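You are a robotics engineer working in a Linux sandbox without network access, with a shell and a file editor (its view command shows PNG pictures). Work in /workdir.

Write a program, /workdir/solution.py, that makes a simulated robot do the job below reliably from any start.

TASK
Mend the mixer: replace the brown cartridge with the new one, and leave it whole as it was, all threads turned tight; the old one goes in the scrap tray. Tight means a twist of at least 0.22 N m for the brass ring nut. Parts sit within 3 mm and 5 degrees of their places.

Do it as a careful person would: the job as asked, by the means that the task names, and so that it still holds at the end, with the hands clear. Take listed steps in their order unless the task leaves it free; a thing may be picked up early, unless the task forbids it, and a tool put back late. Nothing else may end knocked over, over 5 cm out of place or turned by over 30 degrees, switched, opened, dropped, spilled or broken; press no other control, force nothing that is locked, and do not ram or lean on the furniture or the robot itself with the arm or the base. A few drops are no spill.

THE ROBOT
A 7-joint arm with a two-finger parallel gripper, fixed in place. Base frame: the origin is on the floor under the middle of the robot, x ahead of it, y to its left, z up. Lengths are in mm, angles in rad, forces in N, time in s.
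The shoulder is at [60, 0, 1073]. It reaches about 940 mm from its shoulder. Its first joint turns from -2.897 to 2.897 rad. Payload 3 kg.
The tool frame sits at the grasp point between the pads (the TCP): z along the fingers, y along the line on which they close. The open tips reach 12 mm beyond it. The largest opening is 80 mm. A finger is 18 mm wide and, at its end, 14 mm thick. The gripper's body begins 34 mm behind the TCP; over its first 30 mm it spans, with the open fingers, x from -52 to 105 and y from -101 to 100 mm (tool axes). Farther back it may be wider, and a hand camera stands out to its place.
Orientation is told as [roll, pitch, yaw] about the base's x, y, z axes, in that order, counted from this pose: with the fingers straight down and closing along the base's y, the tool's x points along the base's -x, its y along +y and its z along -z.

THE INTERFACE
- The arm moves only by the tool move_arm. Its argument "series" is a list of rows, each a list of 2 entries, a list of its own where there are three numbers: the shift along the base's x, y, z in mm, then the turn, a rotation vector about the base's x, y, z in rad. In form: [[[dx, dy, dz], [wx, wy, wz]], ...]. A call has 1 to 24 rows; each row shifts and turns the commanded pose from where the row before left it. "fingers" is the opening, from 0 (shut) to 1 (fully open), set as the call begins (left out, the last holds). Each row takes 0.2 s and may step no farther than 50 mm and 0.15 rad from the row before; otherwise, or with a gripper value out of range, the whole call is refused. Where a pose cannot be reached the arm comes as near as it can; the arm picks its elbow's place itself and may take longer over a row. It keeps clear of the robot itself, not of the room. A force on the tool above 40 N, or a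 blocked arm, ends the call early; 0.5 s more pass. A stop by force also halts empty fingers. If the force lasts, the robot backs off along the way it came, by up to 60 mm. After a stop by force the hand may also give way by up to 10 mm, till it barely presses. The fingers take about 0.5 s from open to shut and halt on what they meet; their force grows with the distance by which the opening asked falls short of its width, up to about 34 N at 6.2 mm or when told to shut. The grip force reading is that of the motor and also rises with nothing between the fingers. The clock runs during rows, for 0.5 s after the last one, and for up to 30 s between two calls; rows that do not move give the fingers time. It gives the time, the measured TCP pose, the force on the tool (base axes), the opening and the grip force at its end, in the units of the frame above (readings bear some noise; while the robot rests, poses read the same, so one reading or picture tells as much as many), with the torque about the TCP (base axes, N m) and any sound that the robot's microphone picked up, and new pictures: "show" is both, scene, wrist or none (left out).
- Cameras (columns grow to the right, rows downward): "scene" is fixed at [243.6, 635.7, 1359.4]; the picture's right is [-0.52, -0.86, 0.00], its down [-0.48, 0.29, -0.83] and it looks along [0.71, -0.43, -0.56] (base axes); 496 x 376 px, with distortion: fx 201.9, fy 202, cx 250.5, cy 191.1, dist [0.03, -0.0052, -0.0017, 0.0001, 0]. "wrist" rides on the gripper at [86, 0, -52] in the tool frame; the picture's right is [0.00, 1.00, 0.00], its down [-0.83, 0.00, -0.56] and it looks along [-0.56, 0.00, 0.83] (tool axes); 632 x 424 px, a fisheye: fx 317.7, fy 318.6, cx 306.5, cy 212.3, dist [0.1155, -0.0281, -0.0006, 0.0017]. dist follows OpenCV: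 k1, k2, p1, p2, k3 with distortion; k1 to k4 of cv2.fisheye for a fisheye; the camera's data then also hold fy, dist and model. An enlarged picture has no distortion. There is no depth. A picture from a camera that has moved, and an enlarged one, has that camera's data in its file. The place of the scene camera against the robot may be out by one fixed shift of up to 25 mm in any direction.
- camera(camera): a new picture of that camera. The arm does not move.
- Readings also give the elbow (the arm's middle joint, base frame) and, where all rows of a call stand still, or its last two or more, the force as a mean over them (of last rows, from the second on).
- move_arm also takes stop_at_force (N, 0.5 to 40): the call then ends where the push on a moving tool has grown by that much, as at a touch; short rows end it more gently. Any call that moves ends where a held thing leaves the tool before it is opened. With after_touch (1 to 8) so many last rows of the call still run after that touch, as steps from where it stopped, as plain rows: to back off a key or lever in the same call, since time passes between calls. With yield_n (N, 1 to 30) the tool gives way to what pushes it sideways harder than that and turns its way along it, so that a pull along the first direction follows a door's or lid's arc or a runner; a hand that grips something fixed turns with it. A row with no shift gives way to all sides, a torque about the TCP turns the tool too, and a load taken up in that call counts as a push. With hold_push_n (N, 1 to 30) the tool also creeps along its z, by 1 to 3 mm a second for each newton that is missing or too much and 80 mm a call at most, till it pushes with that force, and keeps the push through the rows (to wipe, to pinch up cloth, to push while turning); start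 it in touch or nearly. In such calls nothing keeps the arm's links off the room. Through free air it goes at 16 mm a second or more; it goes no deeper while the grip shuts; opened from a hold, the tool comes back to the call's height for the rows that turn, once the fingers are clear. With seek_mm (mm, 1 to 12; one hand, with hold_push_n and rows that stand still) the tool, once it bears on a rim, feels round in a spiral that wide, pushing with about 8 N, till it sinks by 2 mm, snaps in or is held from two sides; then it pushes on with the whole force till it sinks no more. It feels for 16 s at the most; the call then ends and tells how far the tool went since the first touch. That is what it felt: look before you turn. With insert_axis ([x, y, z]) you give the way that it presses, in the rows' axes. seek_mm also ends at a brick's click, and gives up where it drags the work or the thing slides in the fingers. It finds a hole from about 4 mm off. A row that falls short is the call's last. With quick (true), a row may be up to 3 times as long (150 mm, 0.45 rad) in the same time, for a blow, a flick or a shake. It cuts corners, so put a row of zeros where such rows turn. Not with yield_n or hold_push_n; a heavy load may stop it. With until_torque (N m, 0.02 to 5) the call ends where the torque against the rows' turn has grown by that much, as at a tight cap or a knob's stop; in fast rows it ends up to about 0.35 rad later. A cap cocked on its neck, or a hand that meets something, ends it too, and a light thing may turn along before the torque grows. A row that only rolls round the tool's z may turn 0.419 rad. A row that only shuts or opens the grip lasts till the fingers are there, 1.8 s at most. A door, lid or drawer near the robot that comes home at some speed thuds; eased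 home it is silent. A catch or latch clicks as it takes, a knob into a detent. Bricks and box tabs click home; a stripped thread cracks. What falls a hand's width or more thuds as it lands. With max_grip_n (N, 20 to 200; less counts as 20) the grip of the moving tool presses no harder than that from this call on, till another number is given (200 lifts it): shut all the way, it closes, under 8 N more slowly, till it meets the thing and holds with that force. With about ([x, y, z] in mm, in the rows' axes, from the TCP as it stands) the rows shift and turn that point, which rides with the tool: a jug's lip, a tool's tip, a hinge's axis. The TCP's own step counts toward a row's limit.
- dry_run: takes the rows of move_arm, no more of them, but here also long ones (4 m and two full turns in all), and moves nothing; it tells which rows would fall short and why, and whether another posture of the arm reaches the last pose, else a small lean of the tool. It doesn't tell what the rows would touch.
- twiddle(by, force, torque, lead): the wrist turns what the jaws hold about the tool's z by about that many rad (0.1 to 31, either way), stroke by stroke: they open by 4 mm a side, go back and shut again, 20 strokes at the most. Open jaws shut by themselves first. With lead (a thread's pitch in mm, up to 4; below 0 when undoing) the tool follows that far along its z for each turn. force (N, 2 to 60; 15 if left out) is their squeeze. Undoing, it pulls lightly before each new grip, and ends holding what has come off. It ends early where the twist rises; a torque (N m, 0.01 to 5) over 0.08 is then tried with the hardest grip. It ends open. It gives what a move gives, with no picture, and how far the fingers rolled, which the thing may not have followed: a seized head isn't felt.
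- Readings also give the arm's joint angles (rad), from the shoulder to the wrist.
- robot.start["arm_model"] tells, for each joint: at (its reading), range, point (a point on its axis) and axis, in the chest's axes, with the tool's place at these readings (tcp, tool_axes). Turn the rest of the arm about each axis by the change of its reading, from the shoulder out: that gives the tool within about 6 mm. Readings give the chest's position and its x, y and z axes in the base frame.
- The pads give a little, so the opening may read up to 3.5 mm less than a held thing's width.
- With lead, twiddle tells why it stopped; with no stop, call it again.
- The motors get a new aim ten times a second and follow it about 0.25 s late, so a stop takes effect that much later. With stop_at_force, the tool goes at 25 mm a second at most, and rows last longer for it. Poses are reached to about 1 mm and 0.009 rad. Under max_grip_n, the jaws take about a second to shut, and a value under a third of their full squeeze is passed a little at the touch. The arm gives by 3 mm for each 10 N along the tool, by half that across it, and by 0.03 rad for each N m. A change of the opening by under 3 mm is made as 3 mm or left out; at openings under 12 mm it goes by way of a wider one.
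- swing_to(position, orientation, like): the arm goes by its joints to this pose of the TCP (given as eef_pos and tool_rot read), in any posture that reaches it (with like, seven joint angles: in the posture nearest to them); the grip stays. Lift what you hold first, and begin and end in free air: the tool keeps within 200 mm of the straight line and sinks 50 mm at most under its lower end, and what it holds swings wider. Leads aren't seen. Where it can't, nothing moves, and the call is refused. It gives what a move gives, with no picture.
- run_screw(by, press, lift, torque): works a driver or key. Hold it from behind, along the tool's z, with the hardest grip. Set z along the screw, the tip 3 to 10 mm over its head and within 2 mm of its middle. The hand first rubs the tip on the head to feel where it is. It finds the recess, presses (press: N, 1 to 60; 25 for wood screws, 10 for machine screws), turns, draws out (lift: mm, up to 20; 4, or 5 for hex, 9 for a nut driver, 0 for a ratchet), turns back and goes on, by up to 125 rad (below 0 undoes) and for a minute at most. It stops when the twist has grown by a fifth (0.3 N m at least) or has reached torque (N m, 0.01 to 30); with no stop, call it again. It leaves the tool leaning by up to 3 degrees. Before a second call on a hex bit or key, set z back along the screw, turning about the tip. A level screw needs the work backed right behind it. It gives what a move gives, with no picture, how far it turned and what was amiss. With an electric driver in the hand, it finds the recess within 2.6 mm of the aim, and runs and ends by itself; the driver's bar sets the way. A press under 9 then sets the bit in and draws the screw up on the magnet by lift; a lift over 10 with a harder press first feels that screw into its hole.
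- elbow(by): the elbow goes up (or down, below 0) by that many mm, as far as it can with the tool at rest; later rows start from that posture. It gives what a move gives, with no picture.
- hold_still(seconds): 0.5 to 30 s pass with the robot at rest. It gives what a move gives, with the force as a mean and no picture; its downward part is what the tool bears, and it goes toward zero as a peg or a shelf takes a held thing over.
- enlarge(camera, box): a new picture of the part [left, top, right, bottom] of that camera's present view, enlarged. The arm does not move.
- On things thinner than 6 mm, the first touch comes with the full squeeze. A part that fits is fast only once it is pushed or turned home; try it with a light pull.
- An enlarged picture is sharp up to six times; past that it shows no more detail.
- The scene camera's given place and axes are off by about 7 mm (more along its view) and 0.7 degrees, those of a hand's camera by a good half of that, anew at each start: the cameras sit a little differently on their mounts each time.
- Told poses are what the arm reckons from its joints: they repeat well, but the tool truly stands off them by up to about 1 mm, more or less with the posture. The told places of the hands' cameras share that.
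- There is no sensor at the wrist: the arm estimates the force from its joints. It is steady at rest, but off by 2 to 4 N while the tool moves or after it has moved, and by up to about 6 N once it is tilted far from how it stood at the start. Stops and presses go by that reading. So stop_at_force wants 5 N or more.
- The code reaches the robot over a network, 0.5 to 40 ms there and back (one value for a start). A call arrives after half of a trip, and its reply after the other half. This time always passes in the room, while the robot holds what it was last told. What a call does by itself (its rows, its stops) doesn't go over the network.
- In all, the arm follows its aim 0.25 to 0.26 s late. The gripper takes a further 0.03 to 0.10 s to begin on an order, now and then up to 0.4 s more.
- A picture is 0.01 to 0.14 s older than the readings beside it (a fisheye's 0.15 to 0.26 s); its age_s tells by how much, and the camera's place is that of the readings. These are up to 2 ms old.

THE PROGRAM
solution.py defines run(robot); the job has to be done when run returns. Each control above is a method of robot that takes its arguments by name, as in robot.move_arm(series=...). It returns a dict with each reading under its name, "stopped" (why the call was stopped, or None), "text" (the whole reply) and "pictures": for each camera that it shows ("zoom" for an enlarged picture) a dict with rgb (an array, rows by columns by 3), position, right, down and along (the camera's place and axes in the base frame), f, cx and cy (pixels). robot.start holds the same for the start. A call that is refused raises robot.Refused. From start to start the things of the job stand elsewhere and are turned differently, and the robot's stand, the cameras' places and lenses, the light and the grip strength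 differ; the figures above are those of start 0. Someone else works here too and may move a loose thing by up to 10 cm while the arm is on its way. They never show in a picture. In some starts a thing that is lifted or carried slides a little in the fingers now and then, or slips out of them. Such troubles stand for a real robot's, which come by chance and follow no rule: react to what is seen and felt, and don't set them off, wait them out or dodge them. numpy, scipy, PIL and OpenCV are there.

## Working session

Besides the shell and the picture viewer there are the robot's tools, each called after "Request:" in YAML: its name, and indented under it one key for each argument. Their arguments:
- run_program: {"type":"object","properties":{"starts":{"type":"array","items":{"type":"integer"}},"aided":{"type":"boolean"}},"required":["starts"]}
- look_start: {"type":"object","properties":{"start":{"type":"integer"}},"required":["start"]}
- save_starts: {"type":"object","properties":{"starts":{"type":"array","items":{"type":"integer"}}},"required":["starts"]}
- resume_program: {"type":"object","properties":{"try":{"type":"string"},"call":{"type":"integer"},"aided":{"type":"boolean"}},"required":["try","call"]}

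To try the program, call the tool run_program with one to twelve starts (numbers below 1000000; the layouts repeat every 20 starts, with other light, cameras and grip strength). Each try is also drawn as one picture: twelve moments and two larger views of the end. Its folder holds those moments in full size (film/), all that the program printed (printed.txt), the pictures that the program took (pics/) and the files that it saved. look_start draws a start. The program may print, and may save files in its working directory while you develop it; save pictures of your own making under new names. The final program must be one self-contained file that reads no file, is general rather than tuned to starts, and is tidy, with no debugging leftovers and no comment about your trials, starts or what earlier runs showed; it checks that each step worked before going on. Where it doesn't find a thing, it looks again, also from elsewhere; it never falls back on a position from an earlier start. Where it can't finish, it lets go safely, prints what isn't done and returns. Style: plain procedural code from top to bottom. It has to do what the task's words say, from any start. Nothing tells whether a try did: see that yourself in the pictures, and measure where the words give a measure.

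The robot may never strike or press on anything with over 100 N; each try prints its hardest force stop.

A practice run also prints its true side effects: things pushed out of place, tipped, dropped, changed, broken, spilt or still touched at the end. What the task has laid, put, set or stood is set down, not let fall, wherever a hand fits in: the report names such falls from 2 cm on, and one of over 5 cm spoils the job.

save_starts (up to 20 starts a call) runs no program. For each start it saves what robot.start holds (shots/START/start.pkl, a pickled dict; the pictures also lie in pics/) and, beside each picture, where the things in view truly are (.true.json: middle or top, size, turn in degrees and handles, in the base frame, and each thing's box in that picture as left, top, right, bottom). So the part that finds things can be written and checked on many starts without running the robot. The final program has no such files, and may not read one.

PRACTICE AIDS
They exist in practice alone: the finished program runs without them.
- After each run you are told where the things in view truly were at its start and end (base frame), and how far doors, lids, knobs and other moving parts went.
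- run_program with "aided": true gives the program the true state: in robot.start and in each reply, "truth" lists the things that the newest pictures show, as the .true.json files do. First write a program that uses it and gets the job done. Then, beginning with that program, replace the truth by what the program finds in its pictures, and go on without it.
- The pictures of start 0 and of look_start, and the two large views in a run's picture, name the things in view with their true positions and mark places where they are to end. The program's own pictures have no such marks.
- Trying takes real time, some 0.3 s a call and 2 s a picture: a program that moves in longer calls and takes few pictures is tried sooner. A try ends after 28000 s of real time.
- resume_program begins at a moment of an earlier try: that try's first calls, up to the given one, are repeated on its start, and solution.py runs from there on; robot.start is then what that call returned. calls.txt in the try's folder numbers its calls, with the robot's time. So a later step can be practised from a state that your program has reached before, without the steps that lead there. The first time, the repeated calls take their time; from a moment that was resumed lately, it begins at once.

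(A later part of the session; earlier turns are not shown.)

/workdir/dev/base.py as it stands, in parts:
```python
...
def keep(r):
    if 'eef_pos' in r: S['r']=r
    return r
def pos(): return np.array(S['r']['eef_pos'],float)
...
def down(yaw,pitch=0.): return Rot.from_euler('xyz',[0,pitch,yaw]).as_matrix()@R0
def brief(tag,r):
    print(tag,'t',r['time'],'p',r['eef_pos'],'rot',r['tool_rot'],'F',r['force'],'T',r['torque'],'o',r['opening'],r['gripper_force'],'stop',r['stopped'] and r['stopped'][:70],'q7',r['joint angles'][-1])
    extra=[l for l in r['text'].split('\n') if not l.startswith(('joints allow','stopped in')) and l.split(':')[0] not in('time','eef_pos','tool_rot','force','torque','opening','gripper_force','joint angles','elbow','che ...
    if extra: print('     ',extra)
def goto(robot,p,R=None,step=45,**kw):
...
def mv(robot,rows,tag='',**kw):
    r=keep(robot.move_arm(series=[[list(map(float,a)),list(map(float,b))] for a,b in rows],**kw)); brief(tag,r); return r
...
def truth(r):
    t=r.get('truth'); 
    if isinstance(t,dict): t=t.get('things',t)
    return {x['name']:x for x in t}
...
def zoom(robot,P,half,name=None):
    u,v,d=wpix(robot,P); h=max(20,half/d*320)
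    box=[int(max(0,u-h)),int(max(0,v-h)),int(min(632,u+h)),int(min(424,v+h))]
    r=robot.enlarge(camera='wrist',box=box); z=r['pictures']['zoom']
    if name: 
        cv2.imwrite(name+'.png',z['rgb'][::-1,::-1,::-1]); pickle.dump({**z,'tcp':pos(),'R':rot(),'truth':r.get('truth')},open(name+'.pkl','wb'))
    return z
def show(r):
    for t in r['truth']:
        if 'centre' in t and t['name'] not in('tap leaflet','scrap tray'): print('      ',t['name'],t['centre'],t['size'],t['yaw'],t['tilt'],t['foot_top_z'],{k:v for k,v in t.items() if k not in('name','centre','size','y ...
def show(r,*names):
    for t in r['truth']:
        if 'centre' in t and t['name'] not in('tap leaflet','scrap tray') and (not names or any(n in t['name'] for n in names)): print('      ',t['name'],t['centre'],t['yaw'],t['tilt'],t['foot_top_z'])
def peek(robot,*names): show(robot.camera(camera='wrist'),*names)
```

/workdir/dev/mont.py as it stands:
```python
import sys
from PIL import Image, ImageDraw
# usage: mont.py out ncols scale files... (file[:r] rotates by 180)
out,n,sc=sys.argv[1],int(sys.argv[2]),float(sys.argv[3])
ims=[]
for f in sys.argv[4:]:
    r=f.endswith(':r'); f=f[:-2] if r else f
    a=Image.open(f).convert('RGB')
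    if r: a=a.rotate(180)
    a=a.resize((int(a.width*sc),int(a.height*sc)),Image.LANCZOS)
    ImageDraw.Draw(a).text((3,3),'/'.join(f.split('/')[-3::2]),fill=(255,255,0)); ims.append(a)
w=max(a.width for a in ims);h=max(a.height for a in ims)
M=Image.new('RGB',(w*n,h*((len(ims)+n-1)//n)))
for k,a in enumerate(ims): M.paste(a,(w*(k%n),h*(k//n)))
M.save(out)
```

View /workdir/pics/m.png

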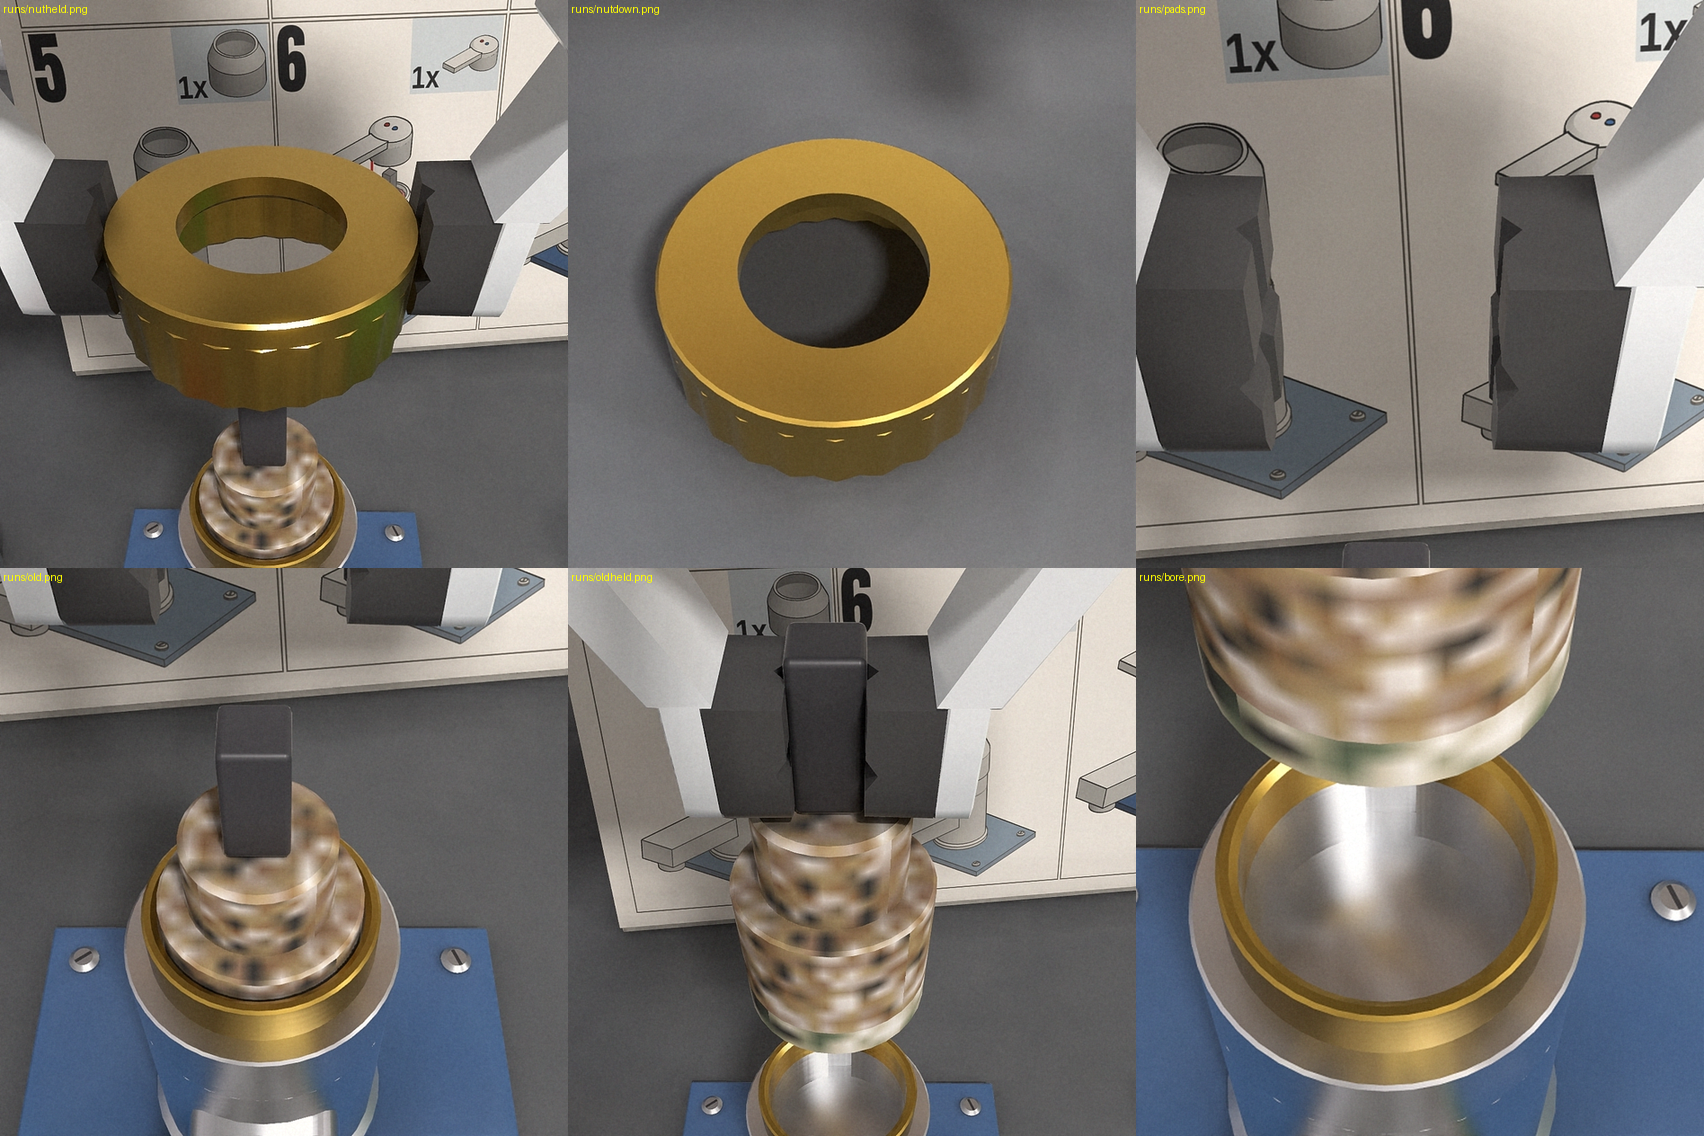

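```bash
cd /workdir; cat dev/base.py > solution.py; cat >> solution.py <<'EOF'
def run(robot):
    keep(robot.start)
    r=goto(robot,[611,-376,930],down(0))
    r=goto(robot,[611,-376,815],down(0))
    r=mv(robot,[([0,0,-2],Z)]*10,'down',stop_at_force=6)
    r=mv(robot,[(Z,Z)]*3,'open',fingers=.5)
    r=goto(robot,[611,-376,930],down(0))
    r=goto(robot,[627,-150,900],down(0)); zoom(robot,[627,-150,820],35,'bore')
    y=np.radians(-6)
    r=goto(robot,[472,125,900],down(y))
    r=goto(robot,[472,125,800],down(y))
    r=goto(robot,[472,125,800],down(y)); brief('a',r)
    r=mv(robot,[(Z,Z)]*3,'grip',fingers=0)
    r=goto(robot,[472,125,910],down(y))
    r=goto(robot,[627,-150,910],down(0))
    r=goto(robot,[627,-150,892],down(0)); brief('a',r); peek(robot,'cart')
    zoom(robot,pos()+[0,0,-40],55,'newheld')
    for i in range(6):
        r=mv(robot,[([0,0,-2],Z)]*3,'down',stop_at_force=20)
        if r['stopped']: break
    for i in range(4):
        r=mv(robot,[([0,0,-1],Z)]*2,'press')
        if r['force'][2]>22: break
    peek(robot,'cart')
EOF
```

```text
(no output)
```

Request:
resume_program:
  try: "011_start10"
  call: 146
  aided: true

```text
start 10: the program ran to its end; ended at 306 s after 27 calls; force stops 0; side effects: none; picture: runs/012_start10/film.png
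truly, at the start (base frame, mm): cartridge middle [472.0, 125.0, 774.0], turned -96.0 degrees; chrome dome middle [627.0, -150.0, 830.0], turned -90.0 degrees; chrome lever middle [599.0, -150.0, 864.0], turned -90.0 degrees; scrap tray top [611.0, -376.0, 744.0], turned -85.0 degrees
truly, at the end (base frame, mm): cartridge middle [466.0, 145.0, 774.0], turned -96.0 degrees; red limit ring middle [510.0, -50.0, 745.0], turned -90.0 degrees; brass ring nut middle [631.0, 59.0, 748.0], turned -36.0 degrees; chrome dome middle [521.0, -261.0, 756.0], turned -90.0 degrees; chrome lever middle [613.0, -21.0, 756.0], turned -90.0 degrees; brown cartridge middle [614.0, -376.0, 778.0], turned -90.0 degrees; scrap tray top [611.0, -376.0, 744.0], turned -85.0 degrees; scrap tray middle [611.0, -376.0, 753.0], turned -85.0 degrees; tap leaflet middle [873.0, -243.0, 873.0], turned -83.0 degrees
down t 280.5 p [611.6, -376.1, 803.6] rot [0.005, -0.003, -0.002] F [-0.1, -0.4, 0.0] T [0.2, 0.07, 0.15] o 9.9 42.0 stop stopped in row 9: the force on the tool changed by as much as was aske q7 -0.552
open t 281.8 p [611.6, -376.1, 803.6] rot [0.005, -0.003, -0.002] F [-0.2, -0.4, -0.4] T [0.21, 0.06, 0.15] o 40.1 0.1 stop None q7 -0.552
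      ['mean force: [-0.05, -0.41, -0.44]']
a t 290.0 p [472.1, 126.1, 799.8] rot [0.005, 0.0, -0.112] F [-0.3, -0.5, -0.8] T [0.29, 0.05, 0.05] o 40.1 0.0 stop None q7 0.632
grip t 291.3 p [472.2, 126.0, 799.7] rot [0.005, 0.0, -0.112] F [-0.3, -0.5, -0.8] T [0.27, 0.04, 0.04] o 9.9 42.3 stop None q7 0.632
      ['mean force: [-0.33, -0.56, -0.76]']
a t 295.4 p [626.2, -149.1, 892.2] rot [-0.003, -0.002, 0.005] F [0.7, 0.7, 0.0] T [0.04, 0.15, 0.18] o 0.0 32.9 stop None q7 -0.194
       cartridge [466.0, 145.0, 774.0] -96.0 0 [740.0, 808.0]
       brown cartridge [614.0, -376.0, 778.0] -90.0 0 [744.0, 812.0]
down t 296.5 p [626.3, -149.1, 886.0] rot [-0.003, -0.002, 0.005] F [1.1, 0.8, 0.2] T [0.02, 0.2, 0.19] o 0.0 32.8 stop None q7 -0.192
down t 297.6 p [626.1, -149.4, 880.1] rot [-0.003, -0.002, 0.005] F [0.7, -0.5, -0.1] T [0.21, 0.19, 0.1] o 0.0 32.5 stop None q7 -0.19
down t 298.7 p [626.0, -149.3, 874.1] rot [-0.003, -0.002, 0.005] F [0.2, -0.4, -0.1] T [0.18, 0.09, 0.11] o 0.0 32.7 stop None q7 -0.188
down t 299.8 p [626.3, -149.5, 868.5] rot [-0.003, -0.002, 0.005] F [-0.3, -0.3, -0.4] T [0.09, 0.05, 0.15] o 0.0 32.6 stop None q7 -0.187
down t 300.9 p [626.1, -149.4, 862.2] rot [-0.003, -0.002, 0.005] F [-0.4, -0.5, -0.3] T [0.12, 0.04, 0.06] o 0.0 32.4 stop None q7 -0.185
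down t 302.0 p [626.2, -149.5, 856.0] rot [-0.003, -0.002, 0.005] F [-0.3, -1.2, -0.2] T [0.12, 0.09, 0.11] o 0.0 32.6 stop None q7 -0.182
press t 302.9 p [626.3, -149.7, 854.6] rot [-0.003, -0.002, 0.005] F [-0.6, -1.1, -0.2] T [0.12, 0.07, 0.11] o 0.0 32.0 stop None q7 -0.182
press t 303.8 p [626.2, -149.8, 852.3] rot [-0.003, -0.002, 0.005] F [-1.0, -1.0, -0.1] T [0.07, 0.03, 0.09] o 0.0 32.1 stop None q7 -0.182
press t 304.7 p [626.3, -149.6, 849.7] rot [-0.003, -0.002, 0.005] F [-0.3, -0.8, -0.5] T [0.14, 0.13, 0.08] o 0.0 32.3 stop None q7 -0.18
press t 305.6 p [626.3, -149.8, 848.5] rot [-0.003, -0.002, 0.005] F [-0.6, -0.9, -0.6] T [0.17, 0.15, 0.11] o 0.0 32.5 stop None q7 -0.18
       cartridge [466.0, 145.0, 774.0] -96.0 0 [740.0, 808.0]
       brown cartridge [614.0, -376.0, 778.0] -90.0 0 [744.0, 812.0]
```

```bash
cd /workdir; P=runs/012_start10; tail -28 $P/calls.txt | tr '\n' ';'; ls $P/film; python3 dev/mont.py pics/m.png 2 0.8 $P/bore.png $P/film/06* $P/film/07* $P/film/08* 
```

```text
146 275.2 s enlarge;147 277.0 s move_arm;148 278.2 s move_arm;149 280.5 s move_arm;150 281.8 s move_arm;151 282.9 s move_arm;152 284.6 s move_arm;153 284.6 s enlarge;154 287.5 s move_arm;155 288.6 s move_arm;156 290.0 s move_arm;157 291.3 s move_arm;158 292.6 s move_arm;159 294.6 s move_arm;160 295.4 s move_arm;161 295.4 s camera;162 295.4 s enlarge;163 296.5 s move_arm;164 297.6 s move_arm;165 298.7 s move_arm;166 299.8 s move_arm;167 300.9 s move_arm;168 302.0 s move_arm;169 302.9 s move_arm;170 303.8 s move_arm;171 304.7 s move_arm;172 305.6 s move_arm;173 305.6 s camera;00_252s.png
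01_252s.png
02_266s.png
03_266s.png
04_266s.png
05_280s.png
06_280s.png
07_295s.png
08_295s.png
09_295s.png
10_306s.png
11_306s.png
```

View /workdir/pics/m.png

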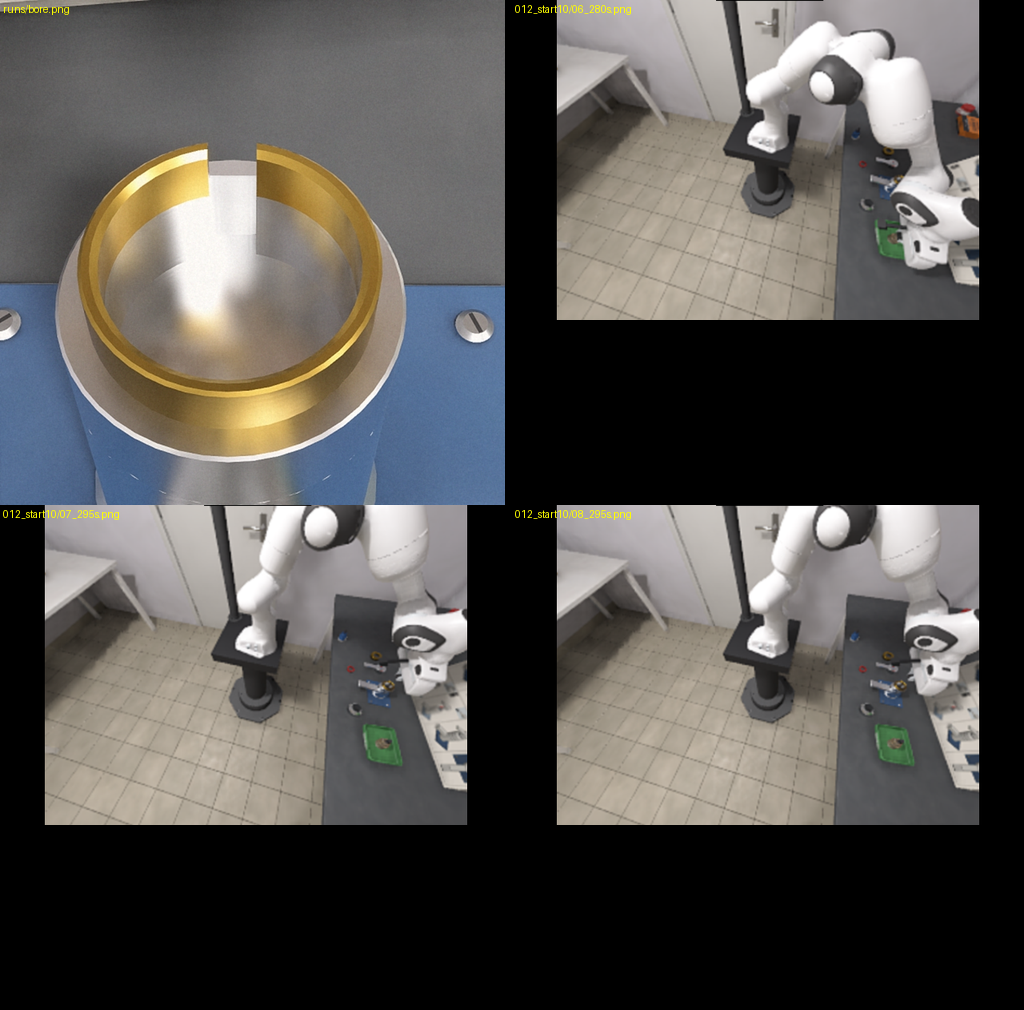

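```bash
cd /workdir; cat dev/base.py > solution.py; cat >> solution.py <<'EOF'
def run(robot):
    keep(robot.start); print(robot.start['text']); print(robot.start['stopped'])
    r=robot.camera(camera='wrist'); show(r,'cart')
    C=np.array(truth(r)['cartridge']['centre']); C[2]=0
    y=np.radians(truth(r)['cartridge']['yaw']+90)
    r=goto(robot,C+[0,0,900],down(y),fingers=.5)
    r=goto(robot,C+[0,0,800],down(y))
    r=goto(robot,C+[0,0,800],down(y)); brief('a',r)
    r=mv(robot,[(Z,Z)]*3,'grip',fingers=0)
    r=goto(robot,C+[0,0,910],down(y)); brief('lift',r)
    r=goto(robot,[627,-150,910],down(0)); brief('carry',r)
    r=goto(robot,[627,-150,892],down(0)); brief('a',r); peek(robot,'cart')
    zoom(robot,pos()+[0,0,-40],55,'newheld')
    for i in range(6):
        r=mv(robot,[([0,0,-2],Z)]*3,'down',stop_at_force=20)
        if r['stopped']: break
    for i in range(4):
        r=mv(robot,[([0,0,-1],Z)]*2,'press')
        if r['force'][2]>22: break
    peek(robot,'cart')
EOF
```

```text
(no output)
```

Request:
resume_program:
  try: "012_start10"
  call: 158
  aided: true

```text
start 10: the program ran to its end; ended at 310 s after 21 calls; force stops 0; side effects: mixer cartridge is still touched; picture: runs/013_start10/film.png
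truly, at the start (base frame, mm): cartridge middle [472.0, 125.0, 774.0], turned -96.0 degrees; chrome dome middle [627.0, -150.0, 830.0], turned -90.0 degrees; chrome lever middle [599.0, -150.0, 864.0], turned -90.0 degrees; scrap tray top [611.0, -376.0, 744.0], turned -85.0 degrees
truly, at the end (base frame, mm): cartridge middle [628.0, -151.0, 832.0], turned -90.0 degrees; red limit ring middle [510.0, -50.0, 745.0], turned -90.0 degrees; brass ring nut middle [631.0, 59.0, 748.0], turned -36.0 degrees; chrome dome middle [521.0, -261.0, 756.0], turned -90.0 degrees; chrome lever middle [613.0, -21.0, 756.0], turned -90.0 degrees; brown cartridge middle [616.0, -246.0, 774.0], turned -91.0 degrees; scrap tray top [611.0, -376.0, 744.0], turned -85.0 degrees; scrap tray middle [611.0, -376.0, 753.0], turned -85.0 degrees; tap leaflet middle [873.0, -243.0, 873.0], turned -83.0 degrees
0.0, 1.0]]
None
       cartridge [472.0, 125.0, 774.0] -96.0 0 [740.0, 808.0]
       brown cartridge [616.0, -246.0, 774.0] -91.0 0 [740.0, 808.0]
a t 293.5 p [472.1, 125.4, 800.6] rot [0.0, 0.0, -0.106] F [-0.9, -0.9, 0.2] T [0.27, -0.01, 0.09] o 40.1 0.1 stop None q7 0.607
grip t 294.8 p [472.1, 125.4, 800.5] rot [0.002, 0.0, -0.106] F [-0.9, -0.8, 0.2] T [0.27, -0.02, 0.09] o 9.9 42.2 stop None q7 0.607
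      ['mean force: [-0.98, -0.97, 0.32]']
lift t 295.9 p [471.1, 125.3, 909.0] rot [0.0, 0.002, -0.106] F [0.1, -1.0, -1.7] T [0.3, -0.01, -0.09] o 9.9 42.3 stop None q7 0.365
carry t 298.8 p [628.1, -150.5, 911.4] rot [-0.004, -0.002, 0.003] F [0.1, -0.4, -1.0] T [0.12, 0.09, -0.07] o 9.9 42.1 stop None q7 -0.197
a t 300.2 p [627.5, -150.3, 891.7] rot [-0.004, -0.002, 0.003] F [-0.7, 0.0, -1.5] T [0.1, 0.1, 0.02] o 9.9 42.1 stop None q7 -0.19
       cartridge [627.0, -151.0, 865.0] -90.0 0 [831.0, 899.0]
       brown cartridge [616.0, -246.0, 774.0] -91.0 0 [740.0, 808.0]
down t 301.4 p [627.6, -150.5, 885.2] rot [-0.004, -0.002, 0.003] F [-0.7, -0.2, -1.5] T [0.1, 0.01, 0.01] o 9.9 41.8 stop None q7 -0.188
down t 302.5 p [627.8, -150.0, 879.3] rot [0.005, -0.005, -0.005] F [2.9, 0.2, -0.7] T [0.11, -0.1, 0.07] o 9.9 42.3 stop None q7 -0.19
down t 303.6 p [627.8, -150.0, 873.5] rot [0.005, -0.007, -0.005] F [2.7, 0.6, -0.4] T [0.14, -0.14, 0.08] o 9.9 41.7 stop None q7 -0.188
down t 304.7 p [627.9, -150.3, 870.5] rot [0.005, -0.005, -0.005] F [0.8, 1.2, 5.9] T [0.1, -0.03, 0.07] o 9.9 41.8 stop None q7 -0.187
down t 305.8 p [628.2, -150.5, 866.4] rot [0.005, -0.005, -0.005] F [-1.5, 2.5, 10.6] T [0.14, 0.0, 0.09] o 9.9 42.2 stop None q7 -0.185
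down t 306.9 p [628.3, -150.5, 860.3] rot [0.004, -0.007, -0.005] F [-0.8, 1.6, 10.1] T [0.07, -0.03, 0.06] o 9.9 42.0 stop None q7 -0.18
press t 307.8 p [628.6, -150.4, 858.6] rot [0.003, -0.005, -0.007] F [-0.1, 0.8, 10.8] T [0.04, 0.1, 0.0] o 9.9 42.0 stop None q7 -0.18
press t 308.7 p [628.7, -150.4, 858.5] rot [0.003, -0.003, -0.007] F [-0.9, 1.2, 14.3] T [0.01, 0.19, 0.0] o 9.9 41.7 stop None q7 -0.178
press t 309.6 p [628.8, -150.4, 858.5] rot [0.003, -0.003, -0.007] F [-1.1, 4.3, 19.0] T [0.01, 0.29, -0.05] o 9.9 41.7 stop None q7 -0.178
press t 310.5 p [628.8, -150.3, 858.4] rot [0.001, -0.003, -0.007] F [-1.8, 3.2, 22.8] T [0.07, 0.32, -0.05] o 9.9 42.3 stop None q7 -0.176
       cartridge [628.0, -151.0, 832.0] -90.0 0 [798.0, 866.0]
       brown cartridge [616.0, -246.0, 774.0] -91.0 0 [740.0, 808.0]
```

```bash
cd /workdir; cat dev/base.py > solution.py; cat >> solution.py <<'EOF'
def run(robot):
    keep(robot.start)
    r=mv(robot,[([0,0,3],Z)]*2,'relax')
    r=mv(robot,[(Z,Z)]*2,'open',fingers=1)
    r=goto(robot,[627,-150,910],down(0))
    r=goto(robot,[630,60,900],down(0))
    r=robot.camera(camera='wrist'); show(r)
    C=np.array(truth(r)['brass ring nut']['centre']); C[2]=0
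    r=goto(robot,C+[0,0,754],down(0))
    r=goto(robot,C+[0,0,754],down(0)); brief('a',r)
    r=mv(robot,[(Z,Z)]*3,'grip',fingers=0)
    r=goto(robot,C+[0,0,900],down(0)); brief('lift',r)
    r=goto(robot,[627,-150,900],down(0)); brief('carry',r)
    r=goto(robot,[627,-150,855],down(0)); brief('a',r); peek(robot,'nut')
    r=mv(robot,[([0,0,-2],Z)]*14,'down',stop_at_force=8); peek(robot,'nut')
    r=mv(robot,[([0,0,-1],Z)]*2,'press')
    for i in range(6):
        r=mv(robot,[([0,0,-0.03],[0,0,-.125])]*2,'turn')
    peek(robot,'nut')
EOF
```

```text
(no output)
```

Request:
resume_program:
  try: "013_start10"
  call: 179
  aided: true

```text
start 10: the program ran to its end; ended at 333 s after 22 calls; force stops 0; side effects: mixer nut is still touched; picture: runs/014_start10/film.png
truly, at the start (base frame, mm): cartridge middle [472.0, 125.0, 774.0], turned -96.0 degrees; chrome dome middle [627.0, -150.0, 830.0], turned -90.0 degrees; chrome lever middle [599.0, -150.0, 864.0], turned -90.0 degrees; scrap tray top [611.0, -376.0, 744.0], turned -85.0 degrees
truly, at the end (base frame, mm): cartridge middle [628.0, -151.0, 832.0], turned -90.0 degrees; red limit ring middle [510.0, -50.0, 745.0], turned -90.0 degrees; brass ring nut middle [627.0, -150.0, 828.0], turned -123.0 degrees; chrome dome middle [521.0, -261.0, 756.0], turned -90.0 degrees; chrome lever middle [613.0, -21.0, 756.0], turned -90.0 degrees; brown cartridge middle [616.0, -246.0, 774.0], turned -91.0 degrees; scrap tray top [611.0, -376.0, 744.0], turned -85.0 degrees; scrap tray middle [611.0, -376.0, 753.0], turned -85.0 degrees; tap leaflet middle [873.0, -243.0, 873.0], turned -83.0 degrees
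  ['mean force: [-0.26, 0.71, 0.91]']
       cartridge [628.0, -151.0, 832.0] -90.0 0 [798.0, 866.0]
       red limit ring [510.0, -50.0, 745.0] -90.0 0 [740.0, 750.0]
       brass ring nut [631.0, 59.0, 748.0] -36.0 0 [740.0, 756.0]
       chrome dome [521.0, -261.0, 756.0] -90.0 0 [740.0, 771.0]
       chrome lever [613.0, -21.0, 756.0] -90.0 0 [740.0, 771.0]
       brown cartridge [616.0, -246.0, 774.0] -91.0 0 [740.0, 808.0]
a t 318.5 p [631.3, 58.8, 753.9] rot [0.002, -0.002, 0.0] F [0.5, -0.7, -0.2] T [0.2, 0.19, -0.07] o 79.9 0.1 stop None q7 0.269
grip t 319.8 p [631.3, 58.8, 753.9] rot [0.002, -0.002, 0.0] F [0.4, -0.9, -0.2] T [0.19, 0.14, -0.02] o 47.6 42.2 stop None q7 0.267
      ['mean force: [0.4, -0.79, -0.12]']
lift t 321.1 p [629.4, 59.3, 899.9] rot [0.002, 0.002, 0.0] F [0.4, -0.3, -1.9] T [0.22, 0.06, 0.07] o 47.6 42.3 stop None q7 0.187
carry t 322.6 p [628.4, -150.5, 900.4] rot [-0.007, -0.003, 0.005] F [-0.1, 0.1, -1.6] T [0.22, 0.0, 0.02] o 47.6 42.3 stop None q7 -0.195
a t 323.5 p [626.6, -149.9, 854.8] rot [0.0, -0.002, -0.005] F [0.2, 0.6, -1.0] T [0.07, 0.13, 0.03] o 47.6 41.6 stop None q7 -0.176
       brass ring nut [626.0, -150.0, 849.0] -37.0 0 [841.0, 857.0]
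down t 326.5 p [627.4, -149.8, 834.6] rot [0.0, -0.002, -0.005] F [0.5, -1.2, -0.5] T [0.17, 0.14, 0.0] o 47.6 41.9 stop stopped in row 12: the force on the tool changed by as much as was ask q7 -0.169
       brass ring nut [627.0, -150.0, 828.0] -37.0 0 [820.0, 836.0]
press t 327.4 p [627.4, -149.8, 834.5] rot [0.0, -0.002, -0.005] F [1.9, -0.4, 3.2] T [0.21, 0.2, -0.05] o 47.6 42.2 stop None q7 -0.169
turn t 328.3 p [627.4, -149.8, 834.5] rot [0.002, 0.0, -0.254] F [3.5, -1.5, 3.7] T [0.12, 0.11, 0.1] o 47.6 42.0 stop None q7 0.052
turn t 329.2 p [627.4, -149.9, 834.4] rot [0.002, -0.002, -0.499] F [3.5, -2.1, 4.1] T [0.14, 0.29, 0.05] o 47.6 41.4 stop None q7 0.269
turn t 330.1 p [627.4, -150.0, 834.4] rot [0.003, -0.002, -0.747] F [3.9, -0.9, 2.9] T [0.1, 0.16, 0.06] o 47.6 42.1 stop None q7 0.489
turn t 331.0 p [627.3, -150.0, 834.3] rot [0.003, -0.002, -0.998] F [4.3, -1.7, 1.4] T [0.01, 0.07, -0.02] o 47.6 42.2 stop None q7 0.714
turn t 331.9 p [627.2, -150.1, 834.3] rot [0.003, -0.002, -1.249] F [4.8, -1.0, 1.9] T [0.07, 0.1, 0.04] o 47.6 42.4 stop None q7 0.937
turn t 332.8 p [627.1, -150.1, 834.2] rot [0.004, 0.0, -1.501] F [3.5, -0.9, 2.5] T [0.1, 0.15, -0.07] o 47.6 41.9 stop None q7 1.162
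       brass ring nut [627.0, -150.0, 828.0] -123.0 0 [820.0, 836.0]
```

```bash
cd /workdir; cat dev/base.py > solution.py; cat >> solution.py <<'EOF'
def run(robot):
    keep(robot.start)
    z=834.2
    for k in range(7):
        r=keep(robot.move_arm(series=[[Z,Z]]*2,fingers=.8))
        r=goto(robot,[627.2,-150,z],down(1.2))
        r=goto(robot,[627.2,-150,z],down(1.2))
        r=mv(robot,[(Z,Z)]*3,'grip',fingers=0)
        r=mv(robot,[([0,0,-0.024],[0,0,-.1])]*24,'turn',until_torque=0.3)
        peek(robot,'nut')
        z=max(833.5,z-.57)
        if r['stopped']: break
EOF
```

```text
(no output)
```

Request:
resume_program:
  try: "014_start10"
  call: 201
  aided: true

```text
start 10: the program ran to its end; ended at 430 s after 42 calls; force stops 0; side effects: mixer nut is still touched; picture: runs/015_start10/film.png
truly, at the start (base frame, mm): cartridge middle [472.0, 125.0, 774.0], turned -96.0 degrees; chrome dome middle [627.0, -150.0, 830.0], turned -90.0 degrees; chrome lever middle [599.0, -150.0, 864.0], turned -90.0 degrees; scrap tray top [611.0, -376.0, 744.0], turned -85.0 degrees
truly, at the end (base frame, mm): cartridge middle [628.0, -151.0, 832.0], turned -90.0 degrees; red limit ring middle [510.0, -50.0, 745.0], turned -90.0 degrees; brass ring nut middle [627.0, -150.0, 824.0], turned -5.0 degrees; chrome dome middle [521.0, -261.0, 756.0], turned -90.0 degrees; chrome lever middle [613.0, -21.0, 756.0], turned -90.0 degrees; brown cartridge middle [616.0, -246.0, 774.0], turned -91.0 degrees; scrap tray top [611.0, -376.0, 744.0], turned -85.0 degrees; scrap tray middle [611.0, -376.0, 753.0], turned -85.0 degrees; tap leaflet middle [873.0, -243.0, 873.0], turned -83.0 degrees
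27.2, -149.8, 833.1] rot [0.002, -0.004, -1.201] F [-0.2, 1.2, -0.8] T [-0.03, -0.03, -0.03] o 47.6 42.0 stop None q7 0.894
       brass ring nut [627.0, -150.0, 827.0] 100.0 0 [819.0, 835.0]
grip t 356.1 p [626.9, -150.3, 834.0] rot [0.0, 0.003, 1.196] F [-0.2, -0.4, 0.8] T [0.02, -0.01, -0.01] o 47.6 42.2 stop None q7 -1.258
      ['mean force: [-0.23, -0.47, 0.84]']
turn t 361.4 p [626.9, -149.4, 833.5] rot [0.0, -0.002, -1.204] F [-0.4, 2.0, -0.7] T [0.15, 0.08, 0.09] o 47.6 42.1 stop None q7 0.89
       brass ring nut [627.0, -150.0, 827.0] -38.0 0 [819.0, 835.0]
grip t 368.4 p [627.4, -149.3, 833.2] rot [0.0, 0.002, 1.199] F [-0.7, -0.3, 0.1] T [0.18, 0.04, -0.01] o 47.3 42.0 stop None q7 -1.25
      ['mean force: [-0.92, -0.22, 0.17]']
turn t 375.6 p [627.3, -150.4, 832.7] rot [0.0, -0.002, -1.201] F [0.6, -0.1, -0.5] T [-0.04, 0.09, -0.01] o 47.3 41.6 stop None q7 0.881
       brass ring nut [627.0, -150.0, 826.0] -175.0 0 [818.0, 834.0]
grip t 383.6 p [626.9, -150.3, 833.0] rot [-0.002, -0.004, 1.199] F [-3.7, 0.7, 0.2] T [0.17, 0.0, 0.09] o 47.3 42.0 stop None q7 -1.258
      ['mean force: [-2.93, 0.9, 0.12]']
turn t 388.9 p [626.8, -149.3, 832.5] rot [-0.002, -0.002, -1.201] F [-3.3, 2.0, 0.5] T [0.11, 0.12, -0.04] o 47.3 42.3 stop None q7 0.883
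       brass ring nut [627.0, -150.0, 826.0] 47.0 0 [818.0, 834.0]
grip t 397.0 p [627.1, -149.8, 833.9] rot [0.005, 0.004, 1.201] F [-0.4, -0.5, -0.1] T [-0.08, -0.65, 0.07] o 46.9 42.1 stop None q7 -1.276
      ['mean force: [-0.62, -0.74, 0.22]']
turn t 403.0 p [627.1, -149.6, 833.3] rot [0.005, 0.002, -1.201] F [0.9, 0.0, -0.9] T [0.05, 0.89, 0.04] o 46.9 42.0 stop None q7 0.873
       brass ring nut [627.0, -150.0, 825.0] -91.0 0 [817.0, 833.0]
grip t 411.0 p [627.2, -149.5, 833.7] rot [0.0, -0.007, 1.199] F [1.4, 0.6, 1.2] T [0.13, -0.31, 0.05] o 46.9 41.6 stop None q7 -1.283
      ['mean force: [0.19, 0.21, 1.76]']
turn t 417.0 p [627.2, -149.9, 833.1] rot [0.0, -0.005, -1.201] F [0.5, 0.8, -2.0] T [0.15, 0.28, -0.06] o 46.9 41.7 stop None q7 0.881
       brass ring nut [627.0, -150.0, 824.0] 132.0 0 [816.0, 832.0]
grip t 425.0 p [627.2, -149.8, 833.7] rot [-0.002, -0.004, 1.201] F [-1.1, 0.1, 0.6] T [0.04, -0.43, -0.02] o 47.3 41.9 stop None q7 -1.281
      ['mean force: [0.51, -0.22, 0.79]']
turn t 430.3 p [627.2, -149.5, 833.0] rot [-0.002, -0.005, -1.201] F [-1.0, 3.6, 0.1] T [0.08, -0.11, -0.12] o 47.3 41.5 stop None q7 0.885
       brass ring nut [627.0, -150.0, 824.0] -5.0 0 [816.0, 832.0]
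```

```bash
cd /workdir; cat dev/base.py > solution.py; cat >> solution.py <<'EOF'
def run(robot):
    keep(robot.start)
    z=833.7
    r=keep(robot.move_arm(series=[[Z,Z]]*2,fingers=.8))
    r=goto(robot,[627.2,-150,z],down(1.2))
    r=goto(robot,[627.2,-150,z],down(1.2))
    r=mv(robot,[(Z,Z)]*3,'grip',fingers=0)
    for k in range(30):
        r=keep(robot.move_arm(series=[[Z,[0,0,-.035]]]*2))
        print(k,r['tool_rot'][2],r['torque'],r['force'],[l for l in r['text'].split('\n') if 'heard' in l],r['stopped'])
        if k%6==5: peek(robot,'nut')
EOF
```

```text
(no output)
```

Request:
resume_program:
  try: "015_start10"
  call: 243
  aided: true

```text
start 10: the program ran to its end; ended at 465 s after 39 calls; force stops 0; side effects: mixer nut is still touched; picture: runs/016_start10/film.png
truly, at the start (base frame, mm): cartridge middle [472.0, 125.0, 774.0], turned -96.0 degrees; chrome dome middle [627.0, -150.0, 830.0], turned -90.0 degrees; chrome lever middle [599.0, -150.0, 864.0], turned -90.0 degrees; scrap tray top [611.0, -376.0, 744.0], turned -85.0 degrees
truly, at the end (base frame, mm): cartridge middle [628.0, -151.0, 832.0], turned -91.0 degrees; red limit ring middle [510.0, -50.0, 745.0], turned -90.0 degrees; brass ring nut middle [627.0, -150.0, 824.0], turned -44.0 degrees; chrome dome middle [521.0, -261.0, 756.0], turned -90.0 degrees; chrome lever middle [613.0, -21.0, 756.0], turned -90.0 degrees; brown cartridge middle [616.0, -246.0, 774.0], turned -91.0 degrees; scrap tray top [611.0, -376.0, 744.0], turned -85.0 degrees; scrap tray middle [611.0, -376.0, 753.0], turned -85.0 degrees; tap leaflet middle [873.0, -243.0, 873.0], turned -83.0 degrees
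grip t 437.7 p [627.0, -150.1, 833.5] rot [0.001, 0.0, 1.194] F [1.3, 0.3, 1.3] T [0.14, -0.37, 0.05] o 47.3 42.2 stop None q7 -1.272
      ['mean force: [0.76, -0.24, 1.77]']
0 1.127 [0.07, -0.43, 0.07] [-0.8, 0.1, 0.4] [] None
1 1.057 [0.34, 0.28, 0.15] [-2.5, 0.5, 2.5] [] None
2 0.988 [0.53, 0.39, 0.06] [-0.5, -1.1, 0.5] [] None
3 0.92 [0.09, -0.39, 0.06] [-0.6, -0.4, 0.6] [] None
4 0.849 [0.53, 0.42, 0.13] [-1.3, 0.2, 3.1] [] None
5 0.779 [0.19, -0.11, 0.01] [1.1, -0.9, 0.8] [] None
       brass ring nut [627.0, -150.0, 824.0] -29.0 0 [816.0, 832.0]
6 0.712 [-0.08, -0.34, 0.09] [0.2, 0.5, 1.1] [] None
7 0.646 [0.1, -0.23, 0.26] [-0.4, -0.8, 1.2] [] None
8 0.578 [0.04, -0.1, 0.28] [0.0, -1.3, 0.6] [] None
9 0.511 [0.22, 0.11, 0.64] [0.4, -1.7, 0.7] [] None
10 0.45 [0.35, 0.13, 0.9] [0.3, -1.7, 0.9] [] None
11 0.382 [0.24, 0.06, 1.01] [-0.4, -1.0, 0.3] [] None
       brass ring nut [627.0, -150.0, 824.0] -42.0 0 [816.0, 832.0]
12 0.302 [0.25, 0.04, 0.75] [0.4, -1.9, 0.1] [] None
13 0.229 [-0.04, 0.0, 0.51] [-0.6, -0.6, 0.8] [] None
14 0.157 [0.21, 0.03, 0.51] [0.3, -1.3, 0.1] [] None
15 0.077 [0.26, 0.23, 0.32] [0.2, -0.3, 0.0] [] None
16 0.028 [0.2, 0.13, 0.89] [0.5, -2.0, 0.5] [] None
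17 -0.038 [0.43, 0.12, 0.88] [0.1, -2.4, 0.3] [] None
       brass ring nut [627.0, -150.0, 824.0] -43.0 0 [816.0, 832.0]
18 -0.119 [0.2, 0.19, 0.7] [0.5, -0.9, -0.3] [] None
19 -0.189 [0.32, 0.13, 0.49] [0.0, -1.7, -0.1] [] None
20 -0.264 [-0.25, 0.26, 0.14] [-0.7, 1.0, -0.2] [] None
21 -0.344 [-0.16, 0.33, -0.06] [1.3, -0.2, -0.3] [] None
22 -0.389 [-0.01, 0.34, 0.75] [0.2, -0.4, -0.1] [] None
23 -0.459 [0.03, 0.24, 0.94] [0.7, -0.4, -0.6] [] None
       brass ring nut [627.0, -150.0, 824.0] -44.0 0 [816.0, 832.0]
24 -0.539 [0.03, 0.22, 0.65] [1.0, -0.4, -0.4] [] None
25 -0.611 [0.14, 0.15, 0.49] [1.2, -0.1, 0.1] [] None
26 -0.693 [0.24, 0.04, 0.33] [0.3, -0.1, -0.1] [] None
27 -0.758 [0.13, -0.01, 0.57] [0.2, 1.3, -0.6] [] None
28 -0.81 [0.03, -0.15, 0.95] [-0.6, 0.8, 0.2] [] None
29 -0.888 [-0.03, 0.05, 0.83] [-0.1, 1.5, 0.2] [] None
       brass ring nut [627.0, -150.0, 824.0] -44.0 0 [816.0, 832.0]
```

```bash
cd /workdir; cat dev/base.py > solution.py; cat >> solution.py <<'EOF'
def fetch(robot,name,h,yaw,off=0):
    r=robot.camera(camera='wrist')
    C={'red limit ring':np.array([510,-50,0.]),'chrome dome':np.array([521,-261,0.]),'chrome lever':np.array([641,-21,0.])}[name]
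    r=goto(robot,C+[0,0,910],down(yaw),fingers=1)
    r=goto(robot,C+[0,0,740+h],down(yaw))
    r=goto(robot,C+[0,0,740+h],down(yaw)); brief('a',r)
    r=mv(robot,[(Z,Z)]*3,'grip',fingers=0)
    r=goto(robot,C+[0,0,910],down(yaw)); brief('lift',r)
    r=goto(robot,[627,-150,910],down(0)); brief('carry',r)
def run(robot):
    keep(robot.start)
    r=mv(robot,[(Z,Z)]*2,'open',fingers=1)
    r=goto(robot,[627,-150,910],down(0))
    fetch(robot,'red limit ring',14,1.4)
    r=goto(robot,[627,-150,865],down(0)); peek(robot,'ring')
    r=mv(robot,[([0,0,-2],Z)]*14,'down',stop_at_force=8); peek(robot,'red')
    r=mv(robot,[(Z,Z)]*2,'open',fingers=1)
    r=goto(robot,[627,-150,910],down(0))
    fetch(robot,'chrome dome',19,-1.3)
    r=goto(robot,[627,-150,870],down(0)); peek(robot,'dome')
    r=mv(robot,[([0,0,-2],Z)]*20,'down',stop_at_force=8); peek(robot,'dome')
    for i in range(8):
        r=mv(robot,[([0,0,-1],Z)]*2,'press')
        if r['force'][2]>25: break
    peek(robot,'dome')
    r=mv(robot,[(Z,Z)]*2,'open',fingers=1)
    r=goto(robot,[627,-150,910],down(0))
    fetch(robot,'chrome lever',20,0)
    r=goto(robot,[627,-150,892],down(0)); peek(robot,'lever')
    r=mv(robot,[([0,0,-2],Z)]*20,'down',stop_at_force=8); peek(robot,'lever')
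    for i in range(8):
        r=mv(robot,[([0,0,-1],Z)]*2,'press')
        if r['force'][2]>25: break
    r=mv(robot,[(Z,Z)]*2,'open',fingers=1)
    r=goto(robot,[627,-150,950],down(0)); peek(robot)
EOF
```

```text
(no output)
```

Request:
resume_program:
  try: "016_start10"
  call: 258
  aided: true

```text
start 10: the program ran to its end; ended at 511 s after 58 calls; force stops 0; side effects: none; picture: runs/017_start10/film.png
truly, at the start (base frame, mm): cartridge middle [472.0, 125.0, 774.0], turned -96.0 degrees; chrome dome middle [627.0, -150.0, 830.0], turned -90.0 degrees; chrome lever middle [599.0, -150.0, 864.0], turned -90.0 degrees; scrap tray top [611.0, -376.0, 744.0], turned -85.0 degrees
truly, at the end (base frame, mm): chrome dome middle [627.0, -150.0, 831.0], turned -23.0 degrees; chrome lever middle [599.0, -150.0, 864.0], turned -90.0 degrees; brown cartridge middle [617.0, -247.0, 774.0], turned -91.0 degrees; scrap tray top [611.0, -376.0, 744.0], turned -85.0 degrees; tap leaflet middle [873.0, -243.0, 873.0], turned -83.0 degrees; scrap tray middle [611.0, -376.0, 753.0], turned -85.0 degrees
.6, 0.18, 0.99]']
a t 493.6 p [641.9, -20.9, 759.7] rot [0.002, 0.0, 0.005] F [0.3, 0.1, -0.1] T [0.16, 0.08, 0.01] o 79.9 0.1 stop None q7 0.061
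grip t 495.1 p [641.6, -20.7, 759.3] rot [0.002, 0.0, 0.005] F [0.2, 0.1, 0.5] T [0.12, 0.06, 0.01] o 40.5 42.0 stop None q7 0.061
      ['mean force: [0.11, 0.05, 0.06]']
lift t 496.4 p [640.0, -20.6, 910.4] rot [-0.002, 0.004, -0.004] F [-0.4, -0.3, 0.1] T [0.12, -0.01, -0.12] o 40.5 41.1 stop None q7 0.019
carry t 497.6 p [626.9, -150.7, 909.8] rot [-0.003, -0.002, -0.004] F [-0.4, -0.2, -0.8] T [0.26, 0.1, -0.08] o 40.5 42.1 stop None q7 -0.225
       chrome lever [599.0, -150.0, 889.0] -90.0 1 [873.0, 905.0]
down t 501.9 p [628.5, -150.1, 868.3] rot [-0.003, -0.002, 0.007] F [-0.8, -0.1, 1.7] T [0.1, 0.01, 0.05] o 40.5 41.2 stop stopped in row 16: the force on the tool changed by as much as was ask q7 -0.225
       chrome lever [599.0, -150.0, 865.0] -90.0 0 [849.0, 881.0]
press t 502.9 p [628.4, -150.1, 868.2] rot [-0.003, -0.004, 0.007] F [-1.2, 0.2, 4.8] T [0.11, 0.01, 0.03] o 40.5 41.6 stop None q7 -0.227
press t 503.8 p [628.3, -150.2, 868.1] rot [-0.002, -0.005, 0.007] F [-0.8, 0.8, 8.6] T [0.13, 0.05, 0.01] o 40.5 41.0 stop None q7 -0.227
press t 504.7 p [628.5, -150.2, 868.0] rot [-0.003, -0.005, 0.007] F [-1.7, 1.4, 12.3] T [0.13, 0.06, 0.03] o 40.5 41.5 stop None q7 -0.227
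press t 505.6 p [628.6, -150.2, 867.9] rot [-0.004, -0.007, 0.007] F [-3.4, 1.9, 16.5] T [0.11, 0.08, 0.02] o 40.5 41.5 stop None q7 -0.227
press t 506.6 p [628.7, -150.1, 867.8] rot [0.0, -0.004, 0.005] F [-5.7, 2.4, 20.3] T [0.1, 0.08, 0.05] o 40.5 41.4 stop None q7 -0.229
press t 507.5 p [628.5, -149.7, 866.8] rot [0.0, -0.004, 0.005] F [-8.1, 3.8, 23.3] T [0.13, 0.1, 0.09] o 40.5 42.2 stop None q7 -0.229
      ['heard: snap']
press t 508.4 p [628.5, -149.7, 866.8] rot [0.0, -0.005, 0.005] F [-8.1, 3.4, 26.9] T [0.13, 0.13, 0.04] o 40.5 41.8 stop None q7 -0.229
open t 509.9 p [629.3, -149.4, 866.0] rot [0.0, -0.005, 0.005] F [-0.5, 0.2, 0.5] T [0.02, 0.01, 0.11] o 79.9 0.1 stop None q7 -0.227
      ['mean force: [-0.96, 0.15, 0.81]']
       cartridge [628.0, -151.0, 832.0] -90.0 0 [798.0, 866.0]
       red limit ring [627.0, -150.0, 837.0] -172.0 0 [832.0, 842.0]
       brass ring nut [627.0, -150.0, 824.0] -40.0 0 [816.0, 832.0]
       chrome dome [627.0, -150.0, 831.0] -23.0 0 [815.0, 846.0]
       chrome lever [599.0, -150.0, 864.0] -90.0 0 [848.0, 879.0]
       brown cartridge [617.0, -247.0, 774.0] -91.0 0 [740.0, 808.0]
```

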